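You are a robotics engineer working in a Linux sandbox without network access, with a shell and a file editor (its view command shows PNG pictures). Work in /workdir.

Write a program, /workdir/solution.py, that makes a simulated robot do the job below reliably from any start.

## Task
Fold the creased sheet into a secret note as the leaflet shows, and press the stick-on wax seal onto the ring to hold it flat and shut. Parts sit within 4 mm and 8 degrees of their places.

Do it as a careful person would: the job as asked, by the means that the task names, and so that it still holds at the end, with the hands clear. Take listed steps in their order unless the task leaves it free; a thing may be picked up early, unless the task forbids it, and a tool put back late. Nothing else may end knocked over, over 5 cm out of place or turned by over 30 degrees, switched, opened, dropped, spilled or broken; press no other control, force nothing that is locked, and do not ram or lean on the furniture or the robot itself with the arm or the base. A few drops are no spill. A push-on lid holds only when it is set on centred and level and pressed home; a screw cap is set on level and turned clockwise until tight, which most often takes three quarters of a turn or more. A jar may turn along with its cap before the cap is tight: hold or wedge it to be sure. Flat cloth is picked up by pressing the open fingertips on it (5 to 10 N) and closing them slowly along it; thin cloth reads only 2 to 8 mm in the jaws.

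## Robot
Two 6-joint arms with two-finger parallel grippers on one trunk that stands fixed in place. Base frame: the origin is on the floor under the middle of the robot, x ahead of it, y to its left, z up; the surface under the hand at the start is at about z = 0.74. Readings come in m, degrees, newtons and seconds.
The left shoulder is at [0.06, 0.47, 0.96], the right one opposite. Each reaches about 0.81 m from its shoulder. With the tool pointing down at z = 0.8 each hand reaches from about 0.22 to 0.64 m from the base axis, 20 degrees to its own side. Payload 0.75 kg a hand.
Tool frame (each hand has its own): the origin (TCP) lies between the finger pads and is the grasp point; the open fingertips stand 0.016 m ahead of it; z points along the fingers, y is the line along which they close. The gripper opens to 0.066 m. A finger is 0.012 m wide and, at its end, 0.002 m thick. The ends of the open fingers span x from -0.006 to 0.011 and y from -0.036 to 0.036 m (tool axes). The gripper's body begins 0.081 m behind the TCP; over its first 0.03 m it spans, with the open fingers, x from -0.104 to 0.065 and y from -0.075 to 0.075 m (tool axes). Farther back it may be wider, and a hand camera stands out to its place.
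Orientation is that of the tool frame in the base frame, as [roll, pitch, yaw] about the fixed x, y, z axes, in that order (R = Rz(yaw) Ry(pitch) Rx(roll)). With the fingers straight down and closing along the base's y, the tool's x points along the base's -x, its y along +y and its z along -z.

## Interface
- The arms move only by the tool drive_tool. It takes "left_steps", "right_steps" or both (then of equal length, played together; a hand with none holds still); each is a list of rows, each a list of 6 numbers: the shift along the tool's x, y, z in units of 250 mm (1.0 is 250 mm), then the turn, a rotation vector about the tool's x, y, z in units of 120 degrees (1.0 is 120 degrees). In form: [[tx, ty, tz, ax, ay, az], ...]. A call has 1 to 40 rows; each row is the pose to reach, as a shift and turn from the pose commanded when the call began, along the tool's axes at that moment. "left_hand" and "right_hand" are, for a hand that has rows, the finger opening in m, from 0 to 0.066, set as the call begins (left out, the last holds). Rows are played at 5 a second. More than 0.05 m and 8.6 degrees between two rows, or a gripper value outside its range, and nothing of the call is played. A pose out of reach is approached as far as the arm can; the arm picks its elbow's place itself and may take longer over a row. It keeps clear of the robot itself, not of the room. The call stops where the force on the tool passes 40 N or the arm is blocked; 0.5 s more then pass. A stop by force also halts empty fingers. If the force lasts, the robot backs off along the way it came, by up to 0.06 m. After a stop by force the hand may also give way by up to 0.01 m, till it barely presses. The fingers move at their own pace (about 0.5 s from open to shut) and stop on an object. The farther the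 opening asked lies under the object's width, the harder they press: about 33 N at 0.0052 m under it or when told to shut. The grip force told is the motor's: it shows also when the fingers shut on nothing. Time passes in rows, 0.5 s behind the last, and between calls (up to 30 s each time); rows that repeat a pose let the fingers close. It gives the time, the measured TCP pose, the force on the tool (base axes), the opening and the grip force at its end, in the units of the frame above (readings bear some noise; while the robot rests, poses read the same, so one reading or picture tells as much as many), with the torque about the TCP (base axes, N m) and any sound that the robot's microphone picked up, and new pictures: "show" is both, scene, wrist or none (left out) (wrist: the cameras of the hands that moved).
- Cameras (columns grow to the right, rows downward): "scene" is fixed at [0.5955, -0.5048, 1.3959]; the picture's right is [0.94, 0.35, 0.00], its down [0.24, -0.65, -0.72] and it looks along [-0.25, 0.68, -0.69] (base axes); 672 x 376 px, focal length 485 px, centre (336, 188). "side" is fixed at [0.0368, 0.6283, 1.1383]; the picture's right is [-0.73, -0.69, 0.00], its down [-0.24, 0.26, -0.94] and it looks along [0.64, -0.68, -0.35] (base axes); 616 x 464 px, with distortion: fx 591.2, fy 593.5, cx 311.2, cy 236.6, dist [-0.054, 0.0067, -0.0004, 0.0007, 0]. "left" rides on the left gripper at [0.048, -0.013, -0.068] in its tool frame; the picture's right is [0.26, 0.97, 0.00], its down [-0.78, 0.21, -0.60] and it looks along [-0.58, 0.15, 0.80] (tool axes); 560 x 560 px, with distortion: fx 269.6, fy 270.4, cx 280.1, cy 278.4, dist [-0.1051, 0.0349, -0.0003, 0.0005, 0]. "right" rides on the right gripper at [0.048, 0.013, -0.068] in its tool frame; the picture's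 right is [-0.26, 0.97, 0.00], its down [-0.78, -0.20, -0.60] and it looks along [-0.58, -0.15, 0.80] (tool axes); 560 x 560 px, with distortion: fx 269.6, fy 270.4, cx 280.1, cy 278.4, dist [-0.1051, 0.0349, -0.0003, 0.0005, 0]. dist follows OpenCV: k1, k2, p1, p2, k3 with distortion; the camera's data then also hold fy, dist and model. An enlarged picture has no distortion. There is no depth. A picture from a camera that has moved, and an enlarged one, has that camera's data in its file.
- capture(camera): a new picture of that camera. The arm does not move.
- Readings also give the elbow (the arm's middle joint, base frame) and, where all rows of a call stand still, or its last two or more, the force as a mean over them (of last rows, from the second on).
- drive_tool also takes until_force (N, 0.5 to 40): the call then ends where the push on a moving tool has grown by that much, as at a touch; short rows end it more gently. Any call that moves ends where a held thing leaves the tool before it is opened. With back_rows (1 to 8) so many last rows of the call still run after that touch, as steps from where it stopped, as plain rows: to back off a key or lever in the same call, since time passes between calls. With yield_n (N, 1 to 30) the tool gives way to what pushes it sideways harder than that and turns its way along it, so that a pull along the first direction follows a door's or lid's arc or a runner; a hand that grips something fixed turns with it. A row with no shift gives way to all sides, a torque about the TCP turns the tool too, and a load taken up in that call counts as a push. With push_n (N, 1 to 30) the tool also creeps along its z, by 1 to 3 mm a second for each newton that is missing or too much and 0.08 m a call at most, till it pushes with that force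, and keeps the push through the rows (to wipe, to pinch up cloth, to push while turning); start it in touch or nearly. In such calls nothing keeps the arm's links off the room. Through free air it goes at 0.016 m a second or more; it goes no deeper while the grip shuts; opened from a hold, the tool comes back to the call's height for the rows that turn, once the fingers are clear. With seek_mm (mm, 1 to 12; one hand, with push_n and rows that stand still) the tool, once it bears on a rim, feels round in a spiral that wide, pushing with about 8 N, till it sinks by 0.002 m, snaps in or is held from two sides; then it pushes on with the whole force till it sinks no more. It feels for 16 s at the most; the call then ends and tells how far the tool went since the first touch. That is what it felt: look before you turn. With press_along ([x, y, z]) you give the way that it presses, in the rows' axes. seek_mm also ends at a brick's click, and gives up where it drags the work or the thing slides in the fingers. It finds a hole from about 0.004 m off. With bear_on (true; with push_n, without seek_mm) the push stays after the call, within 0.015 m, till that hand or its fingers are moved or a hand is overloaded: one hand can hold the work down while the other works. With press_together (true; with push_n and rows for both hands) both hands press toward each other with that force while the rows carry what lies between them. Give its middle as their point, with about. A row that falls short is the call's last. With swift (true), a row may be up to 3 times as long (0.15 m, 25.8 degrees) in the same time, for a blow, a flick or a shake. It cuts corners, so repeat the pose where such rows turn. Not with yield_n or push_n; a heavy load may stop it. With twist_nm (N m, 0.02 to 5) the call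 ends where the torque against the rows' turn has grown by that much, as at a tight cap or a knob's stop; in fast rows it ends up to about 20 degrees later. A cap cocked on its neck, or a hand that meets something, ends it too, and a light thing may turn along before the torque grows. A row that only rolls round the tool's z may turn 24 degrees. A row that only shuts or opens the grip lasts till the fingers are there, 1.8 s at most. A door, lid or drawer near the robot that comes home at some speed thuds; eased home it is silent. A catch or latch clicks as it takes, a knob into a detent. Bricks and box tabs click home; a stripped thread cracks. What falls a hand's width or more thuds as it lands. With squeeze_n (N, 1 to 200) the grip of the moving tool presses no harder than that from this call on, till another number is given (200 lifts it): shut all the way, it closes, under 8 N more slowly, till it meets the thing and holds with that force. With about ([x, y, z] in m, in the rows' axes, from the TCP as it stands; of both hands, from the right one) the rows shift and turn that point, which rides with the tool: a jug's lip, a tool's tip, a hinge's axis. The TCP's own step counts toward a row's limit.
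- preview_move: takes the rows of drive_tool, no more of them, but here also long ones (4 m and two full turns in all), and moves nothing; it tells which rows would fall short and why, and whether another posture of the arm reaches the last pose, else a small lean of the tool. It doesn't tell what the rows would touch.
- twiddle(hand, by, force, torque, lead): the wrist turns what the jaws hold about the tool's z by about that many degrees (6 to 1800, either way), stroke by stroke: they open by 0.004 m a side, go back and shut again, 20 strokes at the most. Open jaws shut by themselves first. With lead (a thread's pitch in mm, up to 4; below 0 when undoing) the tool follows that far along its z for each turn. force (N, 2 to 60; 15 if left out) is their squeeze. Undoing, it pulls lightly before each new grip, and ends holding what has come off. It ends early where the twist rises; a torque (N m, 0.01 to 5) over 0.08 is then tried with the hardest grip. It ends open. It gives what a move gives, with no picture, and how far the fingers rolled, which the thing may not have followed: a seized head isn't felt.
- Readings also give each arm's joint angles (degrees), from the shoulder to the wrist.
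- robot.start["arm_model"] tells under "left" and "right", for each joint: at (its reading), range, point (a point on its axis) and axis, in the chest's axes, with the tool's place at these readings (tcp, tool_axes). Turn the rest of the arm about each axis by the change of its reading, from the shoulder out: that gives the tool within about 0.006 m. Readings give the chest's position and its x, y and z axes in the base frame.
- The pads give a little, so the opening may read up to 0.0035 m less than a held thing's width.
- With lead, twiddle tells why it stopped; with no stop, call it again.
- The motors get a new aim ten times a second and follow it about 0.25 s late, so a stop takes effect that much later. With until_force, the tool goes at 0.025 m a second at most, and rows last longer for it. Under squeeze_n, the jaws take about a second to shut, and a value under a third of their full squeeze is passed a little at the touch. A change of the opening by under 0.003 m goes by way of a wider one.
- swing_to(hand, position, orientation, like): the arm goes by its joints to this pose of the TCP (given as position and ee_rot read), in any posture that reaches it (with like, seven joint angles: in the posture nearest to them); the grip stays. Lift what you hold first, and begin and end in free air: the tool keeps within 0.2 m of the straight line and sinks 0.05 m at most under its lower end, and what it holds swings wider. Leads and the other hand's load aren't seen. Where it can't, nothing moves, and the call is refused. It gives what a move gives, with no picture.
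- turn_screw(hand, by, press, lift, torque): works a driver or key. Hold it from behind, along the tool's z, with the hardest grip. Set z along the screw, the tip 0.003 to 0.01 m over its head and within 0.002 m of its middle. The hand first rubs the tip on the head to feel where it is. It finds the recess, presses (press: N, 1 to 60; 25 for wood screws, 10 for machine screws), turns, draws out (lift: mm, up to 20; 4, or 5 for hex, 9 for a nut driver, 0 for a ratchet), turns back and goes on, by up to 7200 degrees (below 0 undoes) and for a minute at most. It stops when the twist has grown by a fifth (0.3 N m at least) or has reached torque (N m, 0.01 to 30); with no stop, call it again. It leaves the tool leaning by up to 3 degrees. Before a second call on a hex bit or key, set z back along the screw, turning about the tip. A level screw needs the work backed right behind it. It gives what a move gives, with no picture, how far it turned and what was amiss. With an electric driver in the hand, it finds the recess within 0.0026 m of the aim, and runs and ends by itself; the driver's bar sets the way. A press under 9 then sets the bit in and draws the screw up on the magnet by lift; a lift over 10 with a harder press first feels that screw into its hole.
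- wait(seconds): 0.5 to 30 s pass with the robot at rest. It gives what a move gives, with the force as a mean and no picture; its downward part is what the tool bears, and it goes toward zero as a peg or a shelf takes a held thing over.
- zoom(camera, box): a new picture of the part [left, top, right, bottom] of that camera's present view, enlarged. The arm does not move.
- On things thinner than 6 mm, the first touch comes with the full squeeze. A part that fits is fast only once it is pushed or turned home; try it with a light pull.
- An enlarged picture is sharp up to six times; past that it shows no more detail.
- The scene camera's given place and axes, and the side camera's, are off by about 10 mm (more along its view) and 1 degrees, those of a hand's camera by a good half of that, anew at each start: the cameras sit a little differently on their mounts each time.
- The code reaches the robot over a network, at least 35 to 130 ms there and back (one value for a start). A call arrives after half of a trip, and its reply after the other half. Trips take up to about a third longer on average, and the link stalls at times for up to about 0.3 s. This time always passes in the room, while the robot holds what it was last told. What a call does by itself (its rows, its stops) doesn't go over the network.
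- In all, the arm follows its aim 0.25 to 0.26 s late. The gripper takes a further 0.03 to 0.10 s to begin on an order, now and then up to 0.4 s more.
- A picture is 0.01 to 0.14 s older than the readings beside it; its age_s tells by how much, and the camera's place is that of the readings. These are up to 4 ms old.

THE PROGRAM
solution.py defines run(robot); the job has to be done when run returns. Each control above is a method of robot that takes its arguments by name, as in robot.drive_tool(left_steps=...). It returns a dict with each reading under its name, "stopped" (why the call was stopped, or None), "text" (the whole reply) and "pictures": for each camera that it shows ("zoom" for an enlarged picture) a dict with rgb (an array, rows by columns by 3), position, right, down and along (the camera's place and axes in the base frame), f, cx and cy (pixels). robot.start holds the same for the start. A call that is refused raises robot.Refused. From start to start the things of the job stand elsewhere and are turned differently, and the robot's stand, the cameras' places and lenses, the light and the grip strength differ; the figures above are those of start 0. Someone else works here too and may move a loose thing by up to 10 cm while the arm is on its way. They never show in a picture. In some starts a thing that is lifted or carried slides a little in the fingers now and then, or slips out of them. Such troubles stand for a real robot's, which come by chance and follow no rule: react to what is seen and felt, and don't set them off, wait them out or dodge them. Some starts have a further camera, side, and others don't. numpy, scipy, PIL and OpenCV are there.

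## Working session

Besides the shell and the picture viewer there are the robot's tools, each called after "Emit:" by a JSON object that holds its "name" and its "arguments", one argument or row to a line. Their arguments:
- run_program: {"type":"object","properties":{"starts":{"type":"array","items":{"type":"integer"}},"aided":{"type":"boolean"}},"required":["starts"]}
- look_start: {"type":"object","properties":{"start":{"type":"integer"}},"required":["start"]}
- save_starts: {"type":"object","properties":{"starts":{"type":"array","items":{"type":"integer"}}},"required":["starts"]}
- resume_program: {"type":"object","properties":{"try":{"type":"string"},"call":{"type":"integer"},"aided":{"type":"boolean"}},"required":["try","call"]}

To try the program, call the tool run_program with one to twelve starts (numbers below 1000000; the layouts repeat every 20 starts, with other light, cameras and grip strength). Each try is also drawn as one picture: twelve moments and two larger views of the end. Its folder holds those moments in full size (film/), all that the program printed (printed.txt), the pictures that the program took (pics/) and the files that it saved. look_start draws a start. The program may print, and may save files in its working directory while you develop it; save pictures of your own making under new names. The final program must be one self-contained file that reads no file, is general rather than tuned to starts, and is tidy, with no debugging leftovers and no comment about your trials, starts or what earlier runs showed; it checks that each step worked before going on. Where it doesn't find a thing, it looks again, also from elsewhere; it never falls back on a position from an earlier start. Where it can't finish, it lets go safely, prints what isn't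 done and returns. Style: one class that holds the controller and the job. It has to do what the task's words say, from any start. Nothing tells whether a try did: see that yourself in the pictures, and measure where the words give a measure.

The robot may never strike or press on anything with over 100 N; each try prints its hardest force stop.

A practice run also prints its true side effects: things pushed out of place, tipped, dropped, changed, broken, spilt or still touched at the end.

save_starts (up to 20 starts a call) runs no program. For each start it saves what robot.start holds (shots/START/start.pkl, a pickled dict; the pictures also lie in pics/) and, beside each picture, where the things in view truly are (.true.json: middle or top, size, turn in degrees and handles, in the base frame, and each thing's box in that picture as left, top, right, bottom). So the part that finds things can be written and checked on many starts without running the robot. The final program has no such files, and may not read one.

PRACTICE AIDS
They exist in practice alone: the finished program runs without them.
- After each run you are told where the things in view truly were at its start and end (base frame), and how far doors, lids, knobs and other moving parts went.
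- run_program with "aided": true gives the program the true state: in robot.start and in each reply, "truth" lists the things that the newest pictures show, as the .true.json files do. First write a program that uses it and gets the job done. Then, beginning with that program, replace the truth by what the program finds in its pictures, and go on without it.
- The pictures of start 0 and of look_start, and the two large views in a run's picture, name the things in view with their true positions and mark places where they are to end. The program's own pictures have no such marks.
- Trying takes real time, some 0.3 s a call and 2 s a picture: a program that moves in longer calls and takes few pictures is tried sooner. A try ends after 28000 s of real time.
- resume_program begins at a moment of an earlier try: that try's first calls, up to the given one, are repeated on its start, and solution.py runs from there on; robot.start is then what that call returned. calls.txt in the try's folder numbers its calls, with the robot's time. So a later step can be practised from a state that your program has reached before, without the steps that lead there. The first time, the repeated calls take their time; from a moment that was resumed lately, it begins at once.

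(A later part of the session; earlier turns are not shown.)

```bash
cd /workdir && cat solution.py | head -420
```

```text
"""Fold a creased sheet into a secret note and close it with a stick-on seal.

The hand cameras fit a model of the hinged sheet to its outline. That gives the sheet's place, its fold angles and
the errors of both arms. For each step the sheet is moved to where there is room, one hand holds it down and the
other works; then a new look decides whether the step is done or has to be repeated.
"""
from itertools import product

import cv2
import numpy as np
from scipy.spatial.distance import cdist
from scipy.spatial.transform import Rotation

DEG = np.pi / 180
TABLE = 0.74
UP = np.array([0.0, 0.0, 1.0])

# The sheet, in its own frame: x along the long creases, y from the flap toward the hem.
HALF_LENGTH, HALF_MIDDLE, HEM_WIDTH, FLAP_WIDTH, CORNER_LEG = 0.1397, 0.046, 0.055, 0.069, 0.065
HINGE_HEIGHTS = [0.00035, 0.00025, 0.00025, 0.00075]
RING, RING_RADIUS = np.array([0, -0.018, 0.0015]), 0.0245

# The angles of flap, left corner, right corner and hem in their various states.
FRESH_ANGLES = np.array([17.8, 16.0, 16.0, 19.9]) * DEG
CARRIED_ANGLES = np.array([90.0, 0.0, 0.0, 65.0]) * DEG
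PINCHED_ANGLES = np.array([49.0, 0.0, 0.0, 26.0]) * DEG
PRESSED_ANGLES = np.array([174.0, 162.0, 162.0, 170.0]) * DEG
HELD_ANGLES = np.array([180.0, 162.0, 162.0, 170.0]) * DEG
FOLDED_ANGLES = np.array([165.0, 150.0, 150.0, 160.0]) * DEG
SEALED_ANGLE = 175 * DEG

# The seal and its holder.
SEAL_THICKNESS, STAR_AREA, SEAL_TOLERANCE = 0.004, 245e-6, 0.003
HOLDER_TOP, HOLDER_BEHIND, HOLDER_RADIUS = TABLE + 0.045, 0.032, 0.056

# The job's steps: the hand that works, the spots where the other may hold the sheet, and views that show each fold.
FLAP, LEFT_CORNER, RIGHT_CORNER, HEM, SEAL = STEPS = range(5)
STEP_NAMES = ("front flap", "left corner", "right corner", "hem", "seal")
WORKER = ("right", "left", "left", "left", "right")
HOLD_SPOTS = ([(x, 0.036) for x in (-0.115, -0.08, 0.08, 0.115)],
              [(0.02, -0.028), (0.045, -0.028), (0.07, -0.028)],
              [(-0.02, -0.028), (-0.055, -0.028), (-0.095, -0.033)],
              [(x, -0.034) for x in (-0.095, -0.05, 0.05, 0.095)],
              [(x, 0.02) for x in (-0.115, -0.09, 0.09, 0.115)])
VIEW_SWINGS = ((22, -28), (22, 2, -12), (-28, -6), (22, -28))

# The fingertips' forces, how far a dragging fingertip trails its command, and the attempts allowed for a step.
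DRAG_FORCE, HOLD_FORCE, PRESS_FORCE, SEAL_FORCE = 6.5, 8, 12, 18
DRAG_LAG, ATTEMPTS = 0.007, 10

# The arms: the six moving joints, their stiffness (N m/rad), their dead band from friction, and their safe range.
HANDS = ("left", "right")
OTHER, SIDE = {"left": "right", "right": "left"}, {"left": 1, "right": -1}
JOINTS = [0, 1, 3, 4, 5, 6]
STIFFNESS = np.array([43.0, 265.0, 227.0, 10.0, 37.0, 10.0])
DEAD_BAND = np.array([0.12, 0.85, 0.5, 0.28, 0.35, 0.25]) * DEG
SAFE_JOINTS = np.array([(-160, -90, 30, -160, 10, -170), (160, 68, 165, 160, 122, 170)]) * DEG
SAG_PER_NM = 0.145 * DEG
UPPER_ARM, FOREARM, FOREARM_RADIUS, WRIST_BEHIND = 0.306, 0.3, 0.058, 0.2
WIDE, SEAL_OPENING, TIP_AHEAD, TIP_SIDE = 0.066, 0.058, 0.016, 0.0026
TIP_CORNERS = np.array([(TIP_SIDE + x, y, TIP_AHEAD) for x in (-0.005, 0.005) for y in (-0.0024, 0.0024)])

# How far each arm may be off (six joints, its base, its camera's mount), and a single picture's pose.
ARM_SPREAD = np.r_[np.array([1.5, 1.5, 1.5, 3, 2, 2]) * DEG, [0.006] * 3, [0.9 * DEG] * 3,
                   0.004, 0.004, 0.009, [0.6 * DEG] * 3]
PICTURE_SPREAD = np.r_[[0.0004] * 3, [0.1 * DEG] * 3]

# The room: the robot's trunk, the leaflet's backward slope, a grid over the table, and places to put the sheet.
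TRUNK_FRONT, TRUNK_TOP, WORK_AREA_RIGHT, LEAFLET_SLOPE = 0.178, 0.84, -0.28, 0.45
WORK_AREA_MIDDLE = (0.42, 0.13)
CHART = np.stack(np.meshgrid(np.arange(0.1, 0.8, 0.004), np.arange(-0.08, 0.441, 0.01), [TABLE]), -1)[:, :, 0]
STATIONS = np.mgrid[0.29:0.471:0.012, -0.062:0.196:0.016].reshape(2, -1).T

# Grades of room around the balls that cover a hand; as these are too large, a slight overlap still passes.
AMPLE, ENOUGH, TIGHT = 0.02, 0.01, -0.008


# ---- geometry ----

def turn(vector):
    """The rotation matrix of a rotation vector."""
    return cv2.Rodrigues(np.asarray(vector, float))[0]


def turn_vector(matrix):
    return Rotation.from_matrix(matrix).as_rotvec()


def pose(rotation=np.eye(3), position=(0, 0, 0)):
    out = np.eye(4)
    out[:3, :3], out[:3, 3] = rotation, position
    return out


def nudge(six):
    """The pose given by a shift and a rotation vector."""
    return pose(turn(six[3:]), six[:3])


def unnudge(frame):
    """A pose's shift and rotation vector, smooth also for the smallest turns."""
    if np.trace(frame[:3, :3]) < 2.99:
        return np.r_[frame[:3, 3], cv2.Rodrigues(frame[:3, :3])[0][:, 0]]
    return np.r_[frame[:3, 3], (frame[[2, 0, 1], [1, 2, 0]] - frame[[1, 2, 0], [2, 0, 1]]) / 2]


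def apply(frame, points):
    return np.asarray(points) @ frame[:3, :3].T + frame[:3, 3]


def unit(vectors):
    return vectors / (np.linalg.norm(vectors, axis=-1, keepdims=True) + 1e-12)


def wrap(angle):
    return (angle + np.pi) % (2 * np.pi) - np.pi


def bearing(angle):
    """The level unit vector with this azimuth."""
    return np.stack([np.cos(angle), np.sin(angle), np.zeros(np.shape(angle))], -1)


def azimuth(vector):
    return np.arctan2(vector[..., 1], vector[..., 0])


def on_table(places):
    """The frames of one or many places (x, y, turn) on the table."""
    x, y, spin = np.moveaxis(np.asarray(places, float), -1, 0)
    frames = np.tile(pose(position=UP * TABLE), (*x.shape, 1, 1))
    frames[..., 0, 0], frames[..., 0, 1], frames[..., 0, 3] = np.cos(spin), -np.sin(spin), x
    frames[..., 1, 0], frames[..., 1, 1], frames[..., 1, 3] = np.sin(spin), np.cos(spin), y
    return frames


def place_of(frame):
    return np.r_[frame[:2, 3], azimuth(frame[:3, 0])]


def stations(spin):
    return np.c_[STATIONS, np.full(len(STATIONS), spin)]


def attitude(heading, lean=0.0, back=0.0):
    """Fingers down, the camera's side toward `heading`, the wrist leaning toward `back`."""
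    return turn(np.cross(UP, bearing(back)) * lean) @ turn(UP * heading) @ np.diag([1.0, -1.0, -1.0])


def tip_at(point, rotation, across=0.0):
    """The tool's pose that puts the fingers' end, `across` beside the middle, on a point."""
    return pose(rotation, np.asarray(point) - rotation @ [TIP_SIDE, across, TIP_AHEAD])


def touch(point, rotation):
    """The tool's pose that rests the lowest part of the shut fingers on a point."""
    corners = TIP_CORNERS @ rotation.T
    weight = np.exp((corners[:, 2].min() - corners[:, 2]) / 2e-4)
    return pose(rotation, point - weight @ corners / weight.sum())


def shifted(frame, shift):
    return pose(position=shift) @ frame


def lifted(frame, height):
    return shifted(frame, UP * height)


def between(start, end, step, step_turn=6 * DEG):
    """Poses on the straight way from start (left out) to end."""
    spin = turn_vector(start[:3, :3].T @ end[:3, :3])
    shift = end[:3, 3] - start[:3, 3]
    count = int(max(np.linalg.norm(shift) / step, np.linalg.norm(spin) / step_turn)) + 1
    return [pose(start[:3, :3] @ turn(spin * t), start[:3, 3] + shift * t) for t in np.arange(1, count + 1) / count]


# ---- pictures and fitting ----

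def project(picture, points):
    """Pixel indices of points given in the camera's frame."""
    depth = np.maximum(points[..., 2], 1e-3)
    x, y = points[..., 0] / depth, points[..., 1] / depth
    k = picture.get("dist", np.zeros(5))
    r2 = np.minimum(x * x + y * y, 4)
    gain = 1 + k[0] * r2 + k[1] * r2 * r2
    u = x * gain + 2 * k[2] * x * y + k[3] * (r2 + 2 * x * x)
    v = y * gain + k[2] * (r2 + 2 * y * y) + 2 * k[3] * x * y
    return np.stack([picture["cx"] + picture["f"] * u, picture["cy"] + picture.get("fy", picture["f"]) * v], -1) - 0.5


def rays(picture, pixels):
    """The directions, in the camera's frame, in which pixels look."""
    matrix = np.array([[picture["f"], 0, picture["cx"]], [0, picture["fy"], picture["cy"]], [0, 0, 1]])
    flat = cv2.undistortPoints(np.reshape(pixels, (-1, 1, 2)) + 0.5, matrix, np.array(picture["dist"]))
    return cv2.convertPointsToHomogeneous(flat).reshape(*np.shape(pixels)[:-1], 3)


def camera_pose(picture):
    u, _, v = np.linalg.svd(np.array([picture["right"], picture["down"], picture["along"]]).T)
    return pose(u @ v, picture["position"])


def sample(image, pixels):
    """The image's values at any array of pixel positions; zero outside it."""
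    flat = np.clip(pixels.reshape(-1, 2), -9, 9999).astype("f4")
    padded = np.pad(flat, ((0, -len(flat) % 1024 or 1024), (0, 0))).reshape(-1, 1024, 2)
    values = cv2.remap(image, padded, None, cv2.INTER_LINEAR).reshape(-1, *image.shape[2:])
    return values[:len(flat)].reshape(*pixels.shape[:-1], *image.shape[2:])


def covered(outlines, ways):
    """Whether rays from the camera pass through any of some convex outlines, all in the camera's frame."""
    walls = [np.cross(outline, np.roll(outline, -1, 0)) * np.sign(np.linalg.det(outline[:3])) for outline in outlines]
    return np.any([(ways @ wall.T > 0).all(-1) for wall in walls], 0)


def greenness(rgb):
    return (rgb[..., 1] - (rgb[..., 0] + rgb[..., 2]) / 2) / (rgb[..., 1] + 8)


def is_table(rgb):
    return (greenness(rgb) > 0.12) & (rgb[..., 1] > 45)


def is_paper(rgb):
    return (greenness(rgb) < 0.09) & (rgb.min(-1) > 80)


def finger_lines(opening):
    """The edges of the fingers that a hand's camera sees against the room, in the tool's frame."""
    lines = np.array([[(7.5, 0, 16), (-2.2, 0, 16)], [(-2.2, 0, 16), (-18.5, 4.5, -30)],
                      [(7.5, 2.35, 16), (13.8, 15.76, -15)]]) * 1e-3 + [0, opening / 2, 0]
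    return np.concatenate([lines, lines * [1, -1, 1]])


def normals(picture, points, ways):
    """Pixels of points in the camera's frame and the unit normals of the edges through them."""
    pixels = project(picture, points)
    return pixels, unit(project(picture, points + unit(ways) * 1e-4) - pixels)[:, ::-1] * [1, -1]


def find_steps(image, pixels, outward, reach, judge):
    """Search along each normal for the strongest step that `judge` accepts; gives its pixel and success."""
    offsets = np.arange(-reach - 4, reach + 4.01, 0.5)
    profiles = sample(image, pixels[:, None] + offsets[:, None] * outward[:, None])
    middle = np.arange(8, len(offsets) - 8)
    level, accepted = judge(profiles, middle - 7, middle + 7)
    strength = np.where(accepted, level[:, middle - 2] - level[:, middle + 2], 0)
    around = middle[strength.argmax(1), None] + np.arange(-4, 4)
    weight = np.take_along_axis(np.maximum(-np.diff(level), 0), around, 1) ** 2
    shift = (weight * (offsets[around] + 0.25)).sum(1) / (weight.sum(1) + 1e-9)
    return pixels + shift[:, None] * outward, strength.max(1) > 10


def paper_to_table(profiles, inner, outer):
    """For colour profiles, their level and where they pass from paper to table."""
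    level, green = (profiles[..., 0] + profiles[..., 2]) / 2, greenness(profiles)
    return level, ((green[:, outer] > green[:, inner] + 0.06) & (green[:, outer] > 0.1) & (green[:, inner] < 0.09)
                   & (level[:, inner] > 60) & (level[:, inner] > 1.25 * level[:, outer]))


def finger_to_room(profiles, inner, outer):
    """For grey profiles, their darkness and where they pass from a finger to something brighter."""
    finger, beyond = profiles[:, inner], profiles[:, outer]
    return -profiles, (finger < 80) & (finger > 0) & (beyond > 1.5 * finger + 20)


def slopes(function, x):
    """A function's value and its Jacobian."""
    value = function(x)
    return value, np.array([function(x + step) - value for step in np.eye(len(x)) * 1e-6]).T * 1e6


def refine(residuals, guess, spread, scale, rounds=3):
    """Robust least squares with a prior around zero; gives the solution, its residuals and weighted slopes."""
    prior = np.diag(np.asarray(spread) ** -2.0)
    for _ in range(rounds):
        miss, slope = slopes(residuals, guess)
        weight = 1 / (scale ** 2 + miss ** 2)
        information = prior + slope.T @ (slope * weight[:, None])
        guess = guess - np.linalg.solve(information, prior @ guess + slope.T @ (weight * miss))
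    return guess, residuals(guess), slope * np.sqrt(weight)[:, None]


def condense(slope, miss, scale, noise):
    """Boil pixel residuals down to a few whitened rows, allowing for noise that all of them share."""
    basis, rows = np.linalg.qr(slope)
    white = np.linalg.inv(np.linalg.cholesky(np.eye(len(rows)) + (rows * noise ** 2) @ rows.T))
    return white @ rows, white @ basis.T @ (miss / np.hypot(scale, miss))


# ---- the sheet's shape ----

def hinge(fold, angle):
    """A panel's frame in that of its crease; the crease's axis lies a little above the paper."""
    return lifted(nudge([0, 0, 0, -angle, 0, 0]) @ pose(position=-UP * HINGE_HEIGHTS[fold]), HINGE_HEIGHTS[fold])


def crease_frames(angles):
    """For each crease its frame: origin in its middle, x along it, its unfolded panel toward -y, z up."""
    flap = pose(position=(0, -HALF_MIDDLE, 0))
    flap_back = flap @ hinge(FLAP, angles[FLAP]) @ nudge([0, 0, 0, 0, np.pi, 0])
    corners = [flap_back @ nudge([-side * (HALF_LENGTH - CORNER_LEG / 2), CORNER_LEG / 2 - FLAP_WIDTH, 0,
                                  0, 0, -side * np.pi / 4]) for side in (-1, 1)]
    return [flap, *corners, nudge([0, HALF_MIDDLE, 0, 0, 0, np.pi])]


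def panels(angles):
    """The outlines of flap, left corner, right corner, hem and middle, in the sheet's frame."""
    a, b, c = HALF_LENGTH, HALF_LENGTH - CORNER_LEG, CORNER_LEG / np.sqrt(2)
    stub = CORNER_LEG - FLAP_WIDTH
    corner = [(-c, 0), (0, -c), (c, 0)]
    shapes = [[(-a, 0), (-a, stub), (-b, -FLAP_WIDTH), (b, -FLAP_WIDTH), (a, stub), (a, 0)], corner, corner,
              [(-a, 0), (-a, -HEM_WIDTH), (a, -HEM_WIDTH), (a, 0)],
              [(-a, -HALF_MIDDLE), (a, -HALF_MIDDLE), (a, HALF_MIDDLE), (-a, HALF_MIDDLE)]]
    frames = [frame @ hinge(fold, angles[fold]) for fold, frame in enumerate(crease_frames(angles))] + [np.eye(4)]
    return [np.array(shape) @ frame[:3, :2].T + frame[:3, 3] for shape, frame in zip(shapes, frames)]


def edge_weights(spacing):
    """Matrices that turn the panels' stacked vertices into points along their edges, and into the edges' ways."""
    shapes = panels(FRESH_ANGLES)
    vertices = np.vstack(shapes)
    pick, points, ways, first = np.eye(len(vertices)), [], [], 0
    for shape in shapes:
        for i in (1, 3) if shape is shapes[-1] else range(len(shape)):
            a, b = pick[first + i], pick[first + (i + 1) % len(shape)]
            count = int(np.linalg.norm((b - a) @ vertices) / spacing)
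            points += [a + (b - a) * (k + 0.5) / count for k in range(count)]
            ways += [b - a] * count
        first += len(shape)
    return np.array(points), np.array(ways)


EDGE_POINTS, EDGE_WAYS = edge_weights(0.004)


# ---- the hands, and the moves they can make ----

def hand_balls(tools, opening):
    """Centres and radii of balls that cover a hand at the given poses; the first eight are the fingers."""
    fingers = [(x, side * (opening / 2 + y), z, radius) for side in (-1, 1) for x, y, z, radius in (
        (0.002, 0.003, 0.004, 0.009), (0, 0.005, -0.012, 0.014), (0, 0.007, -0.032, 0.021), (0, 0.004, -0.056, 0.027))]
    rail = [(0, y, -0.093, 0.02) for y in np.linspace(-0.06, 0.06, 7)]
    body = [(0, 0, -0.125, 0.034), (0, 0, -0.16, 0.038), (0, 0, -0.2, 0.042), (0.03, 0, -0.095, 0.016),
            (0.055, 0, -0.078, 0.015), (-0.05, 0, -0.122, 0.02), (-0.083, 0, -0.114, 0.034)]
    balls = np.array(fingers + rail + body)
    return balls[:, :3] @ np.swapaxes(tools[..., :3, :3], -1, -2) + tools[..., None, :3, 3], balls[:, 3]


def arm_balls(shoulder, tool, opening):
    """Centres and radii of balls that cover a hand at one pose, and the forearm next to it."""
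    (centres, radii), wrist = hand_balls(tool, opening), apply(tool, (0, 0, -WRIST_BEHIND))
    half = (shoulder - wrist) / 2
    forearm = np.outer((0.04, 0.08, 0.12), unit(half + UP * np.sqrt(max(FOREARM ** 2 - half @ half, 0))))
    return np.vstack([centres, wrist + forearm]), np.r_[radii, [FOREARM_RADIUS] * 3]


def hand_gap(tools, opening, other_arm):
    """The least distance between a hand that goes through series of poses and the balls of the other arm."""
    (centres, radii), (others, other_radii) = hand_balls(tools, opening), other_arm
    distances = cdist(centres.reshape(-1, 3), others) - other_radii
    return (distances.min(1).reshape(centres.shape[:-1]) - radii).min((-1, -2))


def posture(shoulder, tools):
    """The arm's six joint angles for tool poses, but for their signs and zeros."""
    ahead = tools[..., :3, 2]
    reach = tools[..., :3, 3] - WRIST_BEHIND * ahead - shoulder
    stretch, across = np.linalg.norm(reach, axis=-1), unit(np.cross(UP, reach))
    rise, dip = (np.arccos(np.clip((stretch ** 2 + a * a - b * b) / (2 * stretch * a), -1, 1))
                 for a, b in ((UPPER_ARM, FOREARM), (FOREARM, UPPER_ARM)))
    forearm = np.cos(dip)[..., None] * unit(reach) + np.sin(dip)[..., None] * np.cross(across, unit(reach))
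    pivot = unit(np.cross(forearm, ahead))
    return np.stack([azimuth(reach), -rise - np.arcsin(reach[..., 2] / stretch), rise + dip,
                     np.arctan2((np.cross(across, pivot) * forearm).sum(-1), (across * pivot).sum(-1)),
                     np.arccos(np.clip((forearm * ahead).sum(-1), -1, 1)),
                     np.arctan2((pivot * tools[..., :3, 0]).sum(-1), (pivot * tools[..., :3, 1]).sum(-1))], -1)


def outside(beside, above):
    """The signed distance from a block, given the distances beside and above it."""
    return np.where((beside > 0) & (above > 0), np.hypot(beside, above), np.maximum(beside, above))


def parked(hand):
    return pose(attitude(np.pi), (0.32, SIDE[hand] * 0.31, TABLE + 0.22))


def on_arc(along, radius, angle):
    """In a crease's frame, a point on its panel's way over."""
    return np.array([along, -radius * np.cos(angle), radius * np.sin(angle)])


def hold_options(step):
    """Ways to hold the sheet down with shut fingers that lean away from the work: above the spot, and on it."""
    away = SIDE[OTHER[WORKER[step]]] * 90
    holds = [touch((*spot, 0), attitude(heading * DEG, lean * DEG, (away + swing) * DEG)) for spot in HOLD_SPOTS[step]
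             for lean in (25, 38) for swing in (0, -35, 35) for heading in (180, 135, 225, away)]
    heights = [(centres[8:, 2] - radii[8:]).min() for centres, radii in (hand_balls(hold, 0) for hold in holds)]
    return np.array([(lifted(hold, 0.05), hold) for hold, height in zip(holds, heights) if height > 0.03])


def lift_options(fold, angles):
    """Ways to slide the lower of the open fingers under a panel and lead it over its crease."""
    radius = (0.044, 0.028, 0.028, 0.036)[fold]
    alongs = {FLAP: (0, -0.05, 0.05), HEM: (0, -0.05, 0.05, -0.1, 0.1)}.get(fold, (0,))
    skews = (0, -15, 15) if fold in (FLAP, HEM) else (0, -22, 22, -45, 45, -62, 62)
    under, options = max(angles[fold] - 12 * DEG, 0.4 * angles[fold], 0.002 / radius), []
    for along, skew, facing, last_lean in product(alongs, skews, (1, -1), (25, 40)):
        back = (skew - 90) * DEG
        leans = np.array([45, (35 + last_lean) / 2, *[last_lean] * 5]) * DEG
        arc = [tip_at(on_arc(along, radius, angle), attitude(back + facing * np.pi / 2, lean, back), facing * WIDE / 2)
               for angle, lean in zip(np.linspace(under, 160 * DEG, 7), leans)]
        start = shifted(arc[0], bearing(back) * 0.034)
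        options.append([lifted(start, 0.05), start, *arc, lifted(arc[3], 0.05)])
    return crease_frames(angles)[fold] @ np.array(options)
```

```bash
cd /workdir && sed -n 420,900p solution.py
```

```text
def press_options(fold, angles):
    """Ways to push a standing panel down with shut fingers, and the first and last spot to press on its crease."""
    radius, span = ((0.04, 0.03), (0.026, 0.01), (0.026, 0.01), (0.034, 0.025))[fold]
    alongs = {FLAP: (0, -0.05, 0.05), HEM: (0, -0.05, 0.05, -0.09, 0.09)}.get(fold, (0,))
    leans, headings, options = ((12, 0), (20, 0), (20, -50), (20, 50)), (-90, 90, -65, -115, 65, 115), []
    for along, (lean, swing), heading in product(alongs, leans, headings):
        rotation = attitude(heading * DEG, lean * DEG, (swing - 90) * DEG)
        push = [tip_at(on_arc(along, *at), rotation) for at in np.linspace((radius, 50 * DEG), (0.018, 160 * DEG), 5)]
        start = shifted(push[0], (0, -0.015, 0))
        spots = [touch((along + side * span, 0.0045, 0), rotation) for side in (-1, 1)]
        options.append([lifted(start, 0.05), start, *push, *spots, lifted(spots[1], 0.05)])
    return crease_frames(angles)[fold] @ np.array(options)


def pinch_options(angles):
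    """Ways to pinch the edge of hem or flap: three poses of approach, one that carries the sheet, three that let go."""
    for fold, radius, alongs in ((FLAP, 0.044, (0, -0.04, 0.04)), (HEM, 0.037, (0, -0.06, 0.06))):
        if angles[fold] >= 100 * DEG:
            continue
        for skew, along, heading in product((0, -28 * DEG, 28 * DEG), alongs, (0, np.pi)):
            grasp, carry = (tip_at(on_arc(along, radius + 0.005 * abs(skew), angle),
                                   attitude(heading, np.pi / 2 - angle, -np.pi / 2) @ turn((0, skew, 0)))
                            for angle in np.maximum(angles[fold], (45 * DEG, CARRIED_ANGLES[fold])))
            start = shifted(grasp, (0, -0.021 * np.clip(2.25 - angles[fold] / (20 * DEG), 0, 1), 0))
            above = shifted(start, (0, -0.02 * (angles[fold] > 30 * DEG) * np.cos(angles[fold]), 0.05))
            if fold == HEM:
                leave = [lifted(carry, 0.025), lifted(grasp, 0.002),
                         shifted(grasp, (0, -0.025, 0.002)), shifted(grasp, (0, -0.025, 0.05))]
            else:
                leave = [lifted(carry, z) for z in (0.006, 0.003, 0.03, 0.06)]
            yield fold, crease_frames(angles)[fold] @ np.array([above, start, grasp, *leave])


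def seal_grasp(lean):
    """In the frame of the seal's underside, the tool's pose that holds it by its rim."""
    return tip_at((0, 0, 0.005 * np.sin(lean)), attitude(-np.pi / 2, lean, -np.pi / 2))


def seal_options():
    """The way to set the seal on the ring, and ways to press its middle and its two sides with shut fingers."""
    setting = shifted(seal_grasp(0), RING)
    presses = [[touch(RING + (0, y, SEAL_THICKNESS), attitude(heading * DEG, lean * DEG, -np.pi / 2))
                for y in (0.013, 0, -0.008)] for lean in (5, 15) for heading in (270, 225, 180)]
    return (np.array([(lifted(setting, 0.04), setting)]),
            np.array([(lifted(spots[0], 0.03), *spots) for spots in presses]))


class NoteFolder:
    """The controller of both arms, and the job."""

    def __init__(self, robot):
        self.robot, self.reading = robot, robot.start
        self.troubles = (RuntimeError, ValueError, robot.Refused)

        # Each arm: its build, its camera's mount, and the estimate of its errors.
        self.links, self.mount = {}, {}
        for hand in HANDS:
            self.read_build(hand)
        self.errors = {hand: np.zeros(18) for hand in HANDS}
        self.finger_fits = {hand: [] for hand in HANDS}
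        self.calibrated = set()

        # Each arm's motion: the joints as commanded and as wanted, the way they last went, their lag for either way.
        self.aim, self.goal, self.mover = {}, {}, "left"
        self.way = {hand: np.ones(6) for hand in HANDS}
        self.lag = {hand: {1: -DEAD_BAND, -1: DEAD_BAND.copy()} for hand in HANDS}
        self.opening = {hand: WIDE for hand in HANDS}

        # The table: where it is bare and its bounds; the room added after an arm came near the trunk or the other arm.
        self.free = np.zeros(CHART.shape[:2])
        self.far, self.near, self.left = (0.8, 0), 0.1, 0.5
        self.trunk_margin, self.arm_margin = 0.0, 0.0

        # The seal: its frame, where it was taken from, its holder, the tool's pose on it, and the ring it goes to.
        self.seal, self.seal_home, self.holder, self.grasp, self.ring = None, None, None, None, RING
        self.pressed = False

        # The sheet: its sightings, the ways it has lain, and the fold whose angle is in doubt.
        self.sightings, self.lays, self.lay, self.covariance, self.doubted = [], [], None, None, None
        self.expect((*WORK_AREA_MIDDLE, 0), FRESH_ANGLES, 0.2)

    # ---- kinematics ----

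    def read_build(self, hand):
        """Take an arm's links and its camera's mount from the first readings."""
        model, chest = self.reading["arm_model"][hand], np.array(self.reading["chest position"])
        u, _, v = np.linalg.svd(np.array(model["tool_axes"]).T)
        links = self.links[hand] = {"axes": unit(np.array(model["axis"])[JOINTS]),
                                    "points": np.array(model["point"])[JOINTS] + chest,
                                    "at": np.array(model["at"])[JOINTS] * DEG,
                                    "signs": np.array([-SIDE[hand], 1, 1, -SIDE[hand], 1, -SIDE[hand]]),
                                    "tool": pose(u @ v, np.array(model["tcp"]) + chest)}
        links["zeros"] = links["at"] - links["signs"] * posture(self.shoulder(hand), links["tool"])
        self.mount[hand] = np.linalg.inv(self.read_pose(hand)) @ camera_pose(self.reading["pictures"][hand])

    def read_pose(self, hand):
        rotation = Rotation.from_euler("xyz", self.reading[hand + "_ee_rot"], degrees=True).as_matrix()
        return pose(rotation, self.reading[hand + "_position"])

    def shoulder(self, hand):
        return self.links[hand]["points"][1]

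    def chain(self, hand, joints):
        """The joints' axes, points on them and the tool's pose, as the motors tell them."""
        links = self.links[hand]
        rotation, shift, axes, points = np.eye(3), np.zeros(3), [], []
        for axis, point, angle in zip(links["axes"], links["points"], joints - links["at"]):
            axes.append(rotation @ axis)
            points.append(rotation @ point + shift)
            rotation = rotation @ turn(axis * angle)
            shift = points[-1] - rotation @ point
        return np.array(axes), np.array(points), pose(rotation, shift) @ links["tool"]

    def invert(self, hand, target, joints):
        """The joint angles, near the given ones, at which the motors tell a pose."""
        for _ in range(40):
            axes, points, tool = self.chain(hand, joints)
            miss = np.r_[target[:3, 3] - tool[:3, 3], turn_vector(target[:3, :3] @ tool[:3, :3].T)]
            if np.abs(miss).max() < 1e-6:
                return joints
            slope = np.vstack([np.cross(axes, tool[:3, 3] - points).T, axes.T])
            step = np.linalg.solve(slope.T @ slope + 1e-7 * np.eye(6), slope.T @ miss)
            joints = joints + step * min(1, 0.3 / np.abs(step).max())
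        raise RuntimeError(f"the {hand} arm cannot reach {target[:3, 3].round(3)}")

    def joints(self, hand, tool=None):
        """The joint readings, made fine by means of the tool's reading."""
        coarse = np.array(self.reading[hand + "_joint angles"])[JOINTS] * DEG
        return self.invert(hand, self.read_pose(hand) if tool is None else tool, coarse)

    def base_error(self, hand, errors):
        centre = self.shoulder(hand)
        return pose(position=centre) @ nudge(errors[6:12]) @ pose(position=-centre)

    def true_pose(self, hand, joints=None, errors=None):
        """Where the tool truly is, by the estimate of the arm's errors."""
        joints = self.joints(hand) if joints is None else joints
        errors = self.errors[hand] if errors is None else errors
        return self.base_error(hand, errors) @ self.chain(hand, joints + errors[:6])[2]

    def true_camera(self, hand, joints, errors):
        return self.true_pose(hand, joints, errors) @ self.mount[hand] @ nudge(errors[12:18])

    def rough_joints(self, hand, targets):
        """Nearly the joint readings that truly put the tool at one or many poses."""
        links, errors = self.links[hand], self.errors[hand]
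        angles = posture(self.shoulder(hand), np.linalg.inv(self.base_error(hand, errors)) @ targets)
        return wrap(links["zeros"] + links["signs"] * angles - errors[:6])

    def solve(self, hand, target):
        """The joint readings that truly put the tool at a pose."""
        errors = self.errors[hand]
        seed = self.rough_joints(hand, target) + errors[:6]
        return self.invert(hand, np.linalg.inv(self.base_error(hand, errors)) @ target, seed) - errors[:6]

    def sag(self, hand, joints):
        """How far the joints give way under the arm's weight."""
        axes, points, tool = self.chain(hand, joints)
        masses = [(0.8, (points[1] + points[2]) / 2, 1), (0.7, (points[2] + points[4]) / 2, 2),
                  (0.9, apply(tool, (-0.012, 0, -0.125)), 5)]
        torque = sum(np.cross(centre - points, -9.81 * mass * UP) * (np.arange(6) <= last)[:, None]
                     for mass, centre, last in masses)
        return SAG_PER_NM * (axes * torque).sum(1)

    def bend(self, hand, joints, force):
        """How far the soft joints must be led on for the fingers' end to bear down with a force."""
        axes, points, tool = self.chain(hand, joints)
        return (axes * np.cross(apply(tool, (TIP_SIDE, 0, TIP_AHEAD)) - points, -force * UP)).sum(1) / STIFFNESS

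    # ---- motion ----

    def sync(self, hand):
        """Make the commanded pose a known one: the pose where the hand stands."""
        joints = self.joints(hand)
        self.reading = self.robot.swing_to(hand=hand, position=self.reading[hand + "_position"],
                                           orientation=self.reading[hand + "_ee_rot"],
                                           like=self.reading[hand + "_joint angles"])
        self.aim[hand], self.goal[hand] = joints, self.joints(hand)

    def play(self, hand, aims):
        """Command a series of joint positions."""
        self.mover, rows = hand, [self.chain(hand, self.aim[hand])[2]]
        for aim in aims:
            rows += between(rows[-1], self.chain(hand, aim)[2], 0.045, 8 * DEG)
        while len(rows) > 1:
            relative = [np.linalg.inv(rows[0]) @ row for row in rows[1:21]]
            steps = [np.r_[row[:3, 3] / 0.25, turn_vector(row[:3, :3]) / (120 * DEG)].tolist() for row in relative]
            self.reading = self.robot.drive_tool(**{hand + "_steps": steps, hand + "_hand": self.opening[hand]})
            if self.reading["stopped"] or "out of reach" in self.reading["text"]:
                self.trunk_margin += 0.004 * ("robot's body" in self.reading["text"])
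                self.arm_margin += 0.004 * ("other arm" in self.reading["text"])
                raise RuntimeError(f"the {hand} hand was stopped: {self.reading['stopped'] or 'out of reach'}")
            rows = rows[len(steps):]
        self.aim[hand] = aims[-1]

    def aim_for(self, hand, joints, way):
        """The command at which joints that come the given way stop at these readings."""
        return joints - self.sag(hand, joints) - np.where(way > 0, self.lag[hand][1], self.lag[hand][-1])

    def follow(self, hand, track):
        """Go through a series of joint readings, with sag and friction allowed for."""
        aims = []
        for joints in track:
            moved = np.abs(joints - self.goal[hand]) > 0.04 * DEG
            self.way[hand] = np.where(moved, np.sign(joints - self.goal[hand]), self.way[hand])
            self.goal[hand] = np.where(moved, joints, self.goal[hand])
            aims.append(self.aim_for(hand, joints, self.way[hand]))
        self.play(hand, aims)

    def track(self, hand, poses, step):
        """The joint readings along straight lines through true poses."""
        track = [self.solve(hand, waypoint) for start, end in zip(poses, poses[1:])
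                 for waypoint in between(start, end, step, min(7 * DEG, step * 8))]
        if np.abs(np.diff([self.solve(hand, poses[0]), *track], axis=0)).max() > np.pi / 2:
            raise RuntimeError(f"the {hand} wrist cannot turn that far")
        return track

    def glide(self, hand, poses, step=0.01, force=0.0):
        """Go along straight lines through the given true poses, bearing down on the way if asked."""
        track = self.track(hand, [self.true_pose(hand), *poses], step)
        self.follow(hand, [joints + self.bend(hand, joints, force) for joints in track])

    def rise(self, hand, height=0.05):
        self.glide(hand, [lifted(self.true_pose(hand), height)], 0.012)

    def settle(self, hand, target, within=0.0012):
        """Correct the hand in free air till it rests at the target, and learn the joints' friction."""
        for _ in range(6):
            joints = self.joints(hand)
            if np.linalg.norm((self.true_pose(hand, joints) - target)[:3, 3]) < within:
                break
            goal = self.solve(hand, target)
            way = np.sign(goal - joints)
            wanted = np.abs(goal - joints) > np.array([0.04, 0.04, 0.04, 0.1, 0.1, 0.3]) * DEG
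            aim = np.where(wanted, self.aim_for(hand, goal, way), self.aim[hand])
            self.play(hand, [(self.aim[hand] + aim) / 2, aim])
            miss = np.clip(self.joints(hand) - goal, -0.3 * DEG, 0.3 * DEG)
            for sign in (1, -1):
                learnt = self.lag[hand][sign] + 0.7 * miss * (wanted & (way == sign))
                self.lag[hand][sign] = np.clip(learnt, -sign * DEAD_BAND - DEG, -sign * DEAD_BAND + DEG)
            self.way[hand] = np.where(wanted, way, self.way[hand])
        self.goal[hand] = self.joints(hand)
        if np.linalg.norm((self.true_pose(hand) - target)[:3, 3]) > 0.005:
            raise RuntimeError(f"the {hand} hand does not get to its place")

    def push(self, hand, target, force, rows=1):
        """Go the last bit down to a place, and bear on it with a force for so many rows."""
        joints = self.solve(hand, target)
        bent = joints + self.bend(hand, joints, force)
        self.follow(hand, [*np.linspace(self.joints(hand), joints, 3)[1:],
                           *np.linspace(joints, bent, 3 + int(force / 5))[1:], *[bent] * rows])
        if (self.true_pose(hand) - target)[2, 3] > 0.0035:
            raise RuntimeError(f"something is under the {hand} hand")

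    def bear(self, hand, target, force, rows=1):
        """Come to rest just above a place, then push on it."""
        self.glide(hand, [lifted(target, 0.005)], 0.008)
        self.settle(hand, lifted(target, 0.004))
        self.push(hand, target, force, rows)

    def travel(self, hand, target, opening=WIDE):
        """Rise, cross over by the joints clear of the other hand, and come down to the target."""
        if self.true_pose(hand)[2, 3] < TABLE + 0.05:
            self.rise(hand)
        here, routes = self.true_pose(hand), []
        for aside in (0, 0.04, 0.08, 0.12):
            ends = [shifted(end, (0, SIDE[hand] * aside, max(0, TABLE + 0.11 - end[2, 3]))) for end in (here, target)]
            first, last = (self.rough_joints(hand, end) for end in ends)
            count = int(np.max(np.abs(last - first) / np.repeat([3 * DEG, 6 * DEG], 3))) + 2
            crossing = np.linspace(first, last, count)
            gap = self.open_room(hand, np.array([self.true_pose(hand, joints) for joints in crossing]))
            routes.append((min(gap, AMPLE) - aside / 50, ends, crossing))
            if gap > AMPLE:
                break
        _, ends, crossing = max(routes, key=lambda route: route[0])
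        self.opening[hand] = opening
        self.follow(hand, [*self.track(hand, [here, ends[0]], 0.02), *crossing[1:-1], self.solve(hand, ends[1]),
                           *self.track(hand, [ends[1], target], 0.015)])

    def grip(self, hand, opening):
        if opening != self.opening[hand]:
            self.opening[hand] = opening
            self.play(hand, [self.aim[hand]] * 3)

    def loaded(self, hand):
        """Whether a hand holds the seal."""
        return self.opening[hand] == 0 and self.reading[hand + "_gripper_width"] > 0.03

    def park(self, hand):
        """Take a hand up and out of the way; it opens unless it holds the seal."""
        if hand not in self.aim:
            tool = self.read_pose(hand)
            up = tool[2, :3] * 0.015 / 0.25 * (tool[2, 3] < TABLE + 0.15)
            self.reading = self.robot.drive_tool(**{hand + "_steps": [[*(up * k), 0, 0, 0] for k in range(6)],
                                                    hand + "_hand": self.opening[hand]})
            self.sync(hand)
        if np.linalg.norm((self.true_pose(hand) - parked(hand))[:3, 3]) > 0.05:
            self.travel(hand, parked(hand), 0 if self.loaded(hand) else WIDE)

    # ---- sight ----

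    def shoot(self, hand):
        """A picture from a hand's camera, with the joint readings that go with it."""
        picture = dict(self.robot.capture(camera=hand)["pictures"][hand], hand=hand)
        picture["image"] = picture["rgb"].astype("f4")
        picture["joints"] = self.joints(hand, camera_pose(picture) @ np.linalg.inv(self.mount[hand]))
        return picture

    def view(self, picture):
        """The transform from the room into the frame of the picture's camera."""
        hand = picture["hand"]
        return np.linalg.inv(self.true_camera(hand, picture["joints"], self.errors[hand]))

    def place(self):
        return self.lay["now"][:3].copy()

    def angles(self):
        return self.lay["now"][3:].copy()

    def sheet(self):
        return on_table(self.place())

    def expect(self, place=None, angles=None, shift=0.004, bend=1.5 * DEG):
        """Begin a new lay of the sheet, as it may have been moved or bent: its place (x, y, turn) and fold angles."""
        values = np.r_[self.place() if place is None else place, self.angles() if angles is None else angles]
        if self.lays and not any(sighting["lay"] == len(self.lays) - 1 for sighting in self.sightings):
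            self.lays.pop()
        self.lay = {"now": values, "prior": values.copy(), "spread": np.r_[shift, shift, shift * 8, bend * np.ones(4)]}
        self.lays.append(self.lay)
        self.adjust(1)

    def sighting_miss(self, sighting, x):
        """A sighting's residuals, given the arm's errors and the sheet's lay."""
        camera = self.true_camera(sighting["hand"], sighting["joints"], x[:18])
        offset = unnudge(sighting["view"] @ np.linalg.inv(on_table(x[18:21])) @ camera)
        return sighting["rows"] @ np.r_[offset, x[21:] - sighting["angles"]] + sighting["rest"]

    def unknowns(self, sighting):
        """The indices and values of the arm's errors and the sheet's lay that bear on a sighting."""
        hand, lay = sighting["hand"], sighting["lay"]
        return (np.r_[18 * HANDS.index(hand) + np.arange(18), 36 + 7 * lay + np.arange(7)],
                np.r_[self.errors[hand], self.lays[lay]["now"]])

    def terms(self):
        """For the fingers' most typical fit and for each sighting: the unknowns' indices, residuals, slopes, weight."""
        for hand, fits in self.finger_fits.items():
            if fits:
                at, rows, rest = min(fits, key=lambda fit: sum(np.linalg.norm(fit[0] - other[0]) for other in fits))
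                yield 18 * HANDS.index(hand) + np.arange(12, 18), rows @ (self.errors[hand][12:] - at) + rest, rows, 1
        for sighting in self.sightings:
            indices, values = self.unknowns(sighting)
            fresh = "slope" not in sighting
            if fresh or np.abs(values - sighting["at"]).max() > 0.002:
                sighting["at"], sighting["slope"] = values, slopes(lambda x: self.sighting_miss(sighting, x), values)[1]
            miss = self.sighting_miss(sighting, values)
            yield indices, miss, sighting["slope"], 1 if fresh else 1 / (1 + miss @ miss / 40)

    def adjust(self, rounds=2):
        """Fit the arms' errors and every lay of the sheet to all pictures so far."""
        parts = [self.errors[hand] for hand in HANDS] + [lay["now"] for lay in self.lays]
        prior = np.concatenate([np.zeros(36)] + [lay["prior"] for lay in self.lays])
        spread = np.concatenate([ARM_SPREAD] * 2 + [lay["spread"] for lay in self.lays])
        for _ in range(rounds):
            x = np.concatenate(parts)
            information, pull = np.diag(spread ** -2.0), (x - prior) / spread ** 2
            for indices, miss, slope, weight in self.terms():
                information[np.ix_(indices, indices)] += weight * slope.T @ slope
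                pull[indices] += weight * slope.T @ miss
            x -= np.linalg.solve(information, pull)
            for part, values in zip(parts, np.split(x, np.cumsum([len(part) for part in parts]))):
                part[:] = values
        self.covariance = np.linalg.inv(information)

    def surprise(self, sighting):
        """How badly a sighting fits the present estimate, in squared standard deviations."""
        indices, values = self.unknowns(sighting)
        miss, slope = slopes(lambda x: self.sighting_miss(sighting, x), values)
        scatter = np.eye(len(miss)) + slope @ self.covariance[np.ix_(indices, indices)] @ slope.T
        return miss @ np.linalg.solve(scatter, miss)

    def fit_fingers(self, picture):
        """Find the camera's mount from the outline of the open fingers."""
        hand, image = picture["hand"], picture["image"].max(2)
        lines = finger_lines(WIDE)
        spans = [np.linspace(0.25, 0.8, 8), np.linspace(0.08, 1, 24), np.linspace(0.08, 1, 24)] * 2
        points = np.vstack([a + t[:, None] * (b - a) for (a, b), t in zip(lines, spans)])
        ways = np.vstack([[b - a] * len(t) for (a, b), t in zip(lines, spans)])
        inside = np.sign(points[:, 1:2]) * [0, WIDE / 2 + 0.003, 0]

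        def edges(errors):
            view = np.linalg.inv(self.mount[hand] @ nudge(errors))
            pixels, outward = normals(picture, apply(view, points), ways @ view[:3, :3].T)
            away = pixels - project(picture, apply(view, inside))
            return pixels, outward * np.sign((away * outward).sum(1))[:, None]

        shifts = np.mgrid[-15:15.1:1.5, -15:15.1:1.5, -30:30.1:3].reshape(3, -1).T * 1e-3
        outward = edges(np.zeros(6))[1]
        pixels = project(picture, apply(np.linalg.inv(self.mount[hand]), points) - shifts[:, None])
        dark = cv2.GaussianBlur((image < 72).astype("f4"), (0, 0), 2)
        score = (sample(dark, pixels - 4 * outward) - sample(dark, pixels + 4 * outward)).mean(1)
        guess = np.r_[shifts[score.argmax()], 0, 0, 0]
        for reach in (10, 6, 3, 2):
            pixels, outward = edges(guess)
            found, good = find_steps(image, pixels, outward, reach, finger_to_room)
            guess, miss, slope = refine(lambda x: ((edges(x)[0] - found) * outward).sum(1)[good],
                                        guess, ARM_SPREAD[12:], reach / 3)
        if (np.abs(miss) < 0.7).sum() >= 70:
            self.finger_fits[hand].append((guess, *condense(slope, miss, reach / 3, PICTURE_SPREAD / 2)))

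    def search_sheet(self, picture, angles, reach, turn_reach):
        """The sheet's place, near the expected one, that best explains the paper and table in a picture."""
        image, view = picture["image"], self.view(picture)
        paper = cv2.GaussianBlur(is_paper(image).astype("f4") - is_table(image), (0, 0), 2)
        outline = np.vstack(panels(angles))
        hull = outline[cv2.convexHull(outline[:, :2].astype("f4"), returnPoints=False)[:, 0]]
        closed = np.vstack([hull, hull[:1]])
        run = np.r_[0, np.linalg.norm(np.diff(closed, axis=0), axis=1).cumsum()]
        rim = np.array([np.interp((np.arange(40) + 0.5) / 40 * run[-1], run, column) for column in closed.T]).T
        outward = unit(np.cross(np.roll(rim, -1, 0) - np.roll(rim, 1, 0), UP))
        place = self.place()
        for span, turn_span, step in ((reach, turn_reach, 0.012), (0.012, 6 * DEG, 0.004)):
            probes = np.vstack([rim - outward * step, rim + outward * step])
            shifts = np.array([(x, y, 0) for x, y in product(np.arange(-span, span + 1e-9, step), repeat=2)])
            best = []
            for spin in np.arange(-turn_span, turn_span + 1e-9, step * 8):
                points = apply(view @ on_table(place + UP * spin), probes) + (shifts @ view[:3, :3].T)[:, None]
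                seen = sample(paper, project(picture, points))
                score = (seen[:, :40] - seen[:, 40:]).mean(1)
                best.append((score.max(), place + shifts[score.argmax()] + UP * spin))
            place = max(best, key=lambda entry: entry[0])[1]
        return place

    def fit_sheet(self, picture, place, angles):
        """Fit the camera's pose and the fold angles to the sheet's outline; counts the points that match and miss."""
        image, view = picture["image"], self.view(picture) @ on_table(place)
        spread = np.r_[[0.015] * 3, [3 * DEG] * 3, np.sqrt(np.diag(self.covariance)[-4:]) + DEG]
        guess, middle = np.zeros(10), np.array(image.shape[1::-1]) / 2

        def shapes(x):
            moved = np.linalg.inv(nudge(x[:6])) @ view
            return [apply(moved, shape) for shape in panels(angles + x[6:])]

        def residuals(x):
            modelled = project(picture, EDGE_POINTS[good] @ np.vstack(shapes(x)))
            return ((modelled - found[good]) * outward[good]).sum(1)

        for reach in (14, 8, 4, 3):
            outlines = shapes(guess)
            points, ways = EDGE_POINTS @ np.vstack(outlines), EDGE_WAYS @ np.vstack(outlines)
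            pixels, outward = normals(picture, points, ways)
            beside = np.array([0.0015, 0.018])[:, None, None] * unit(np.cross(points, ways))
            side = covered(outlines, unit(points) + beside).any(0) * 1 - covered(outlines, unit(points) - beside).any(0)
            outward = outward * side[:, None]
            found, good = find_steps(image, pixels, outward, reach, paper_to_table)
            shown = (side != 0) & (points[:, 2] > 0.03) & (np.abs(pixels - middle) < middle - 10).all(1)
            good &= shown
            inner, outer = sample(image, pixels - 4 * outward), sample(image, pixels + 4 * outward)
            blank = shown & (is_table(inner) | (inner.min(1) > 90)) & (np.abs(outer / (inner + 1) - 1).max(1) < 0.12)
            if good.sum() < 25:
                return {"view": view, "angles": angles, "matched": 0, "missed": blank.sum()}
            guess, miss, _ = refine(residuals, guess, spread, reach / 5)
        view, angles = np.linalg.inv(nudge(guess[:6])) @ view, angles + guess[6:]
        miss, slope = slopes(residuals, np.zeros(10))
        noise = np.r_[PICTURE_SPREAD, 0.1 * DEG + np.abs(angles) / 200]
        rows, rest = condense(slope / np.hypot(0.6, miss)[:, None], miss, 0.6, noise)
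        matched = np.zeros(len(good), bool)
        matched[good] = np.abs(miss) < 1
        return {"hand": picture["hand"], "joints": picture["joints"], "view": view, "angles": angles, "rows": rows,
                "rest": rest, "place": place_of(np.linalg.inv(self.view(picture)) @ view), "matched": matched.sum(),
                "missed": (~matched & (good | blank)).sum()}

    def discord(self, picture, fit):
        """The number of pixels that show table where a fit has the sheet, or paper where it has the table."""
        if "rays" not in picture:
            rows, columns = np.indices(picture["image"].shape[:2])[:, ::2, ::2]
            picture["rays"], image = rays(picture, np.dstack([columns, rows])), picture["image"][rows, columns]
            camera = np.linalg.inv(self.view(picture))
            ways = picture["rays"] @ camera[:3, :3].T
            ground = camera[:3, 3] + ways * (TABLE - camera[2, 3]) / np.minimum(ways[..., 2:], -0.01)
            inside = ((ways[..., 2] < -0.2) & (ground[..., 0] > self.near) & (ground[..., 1] < self.left)
```

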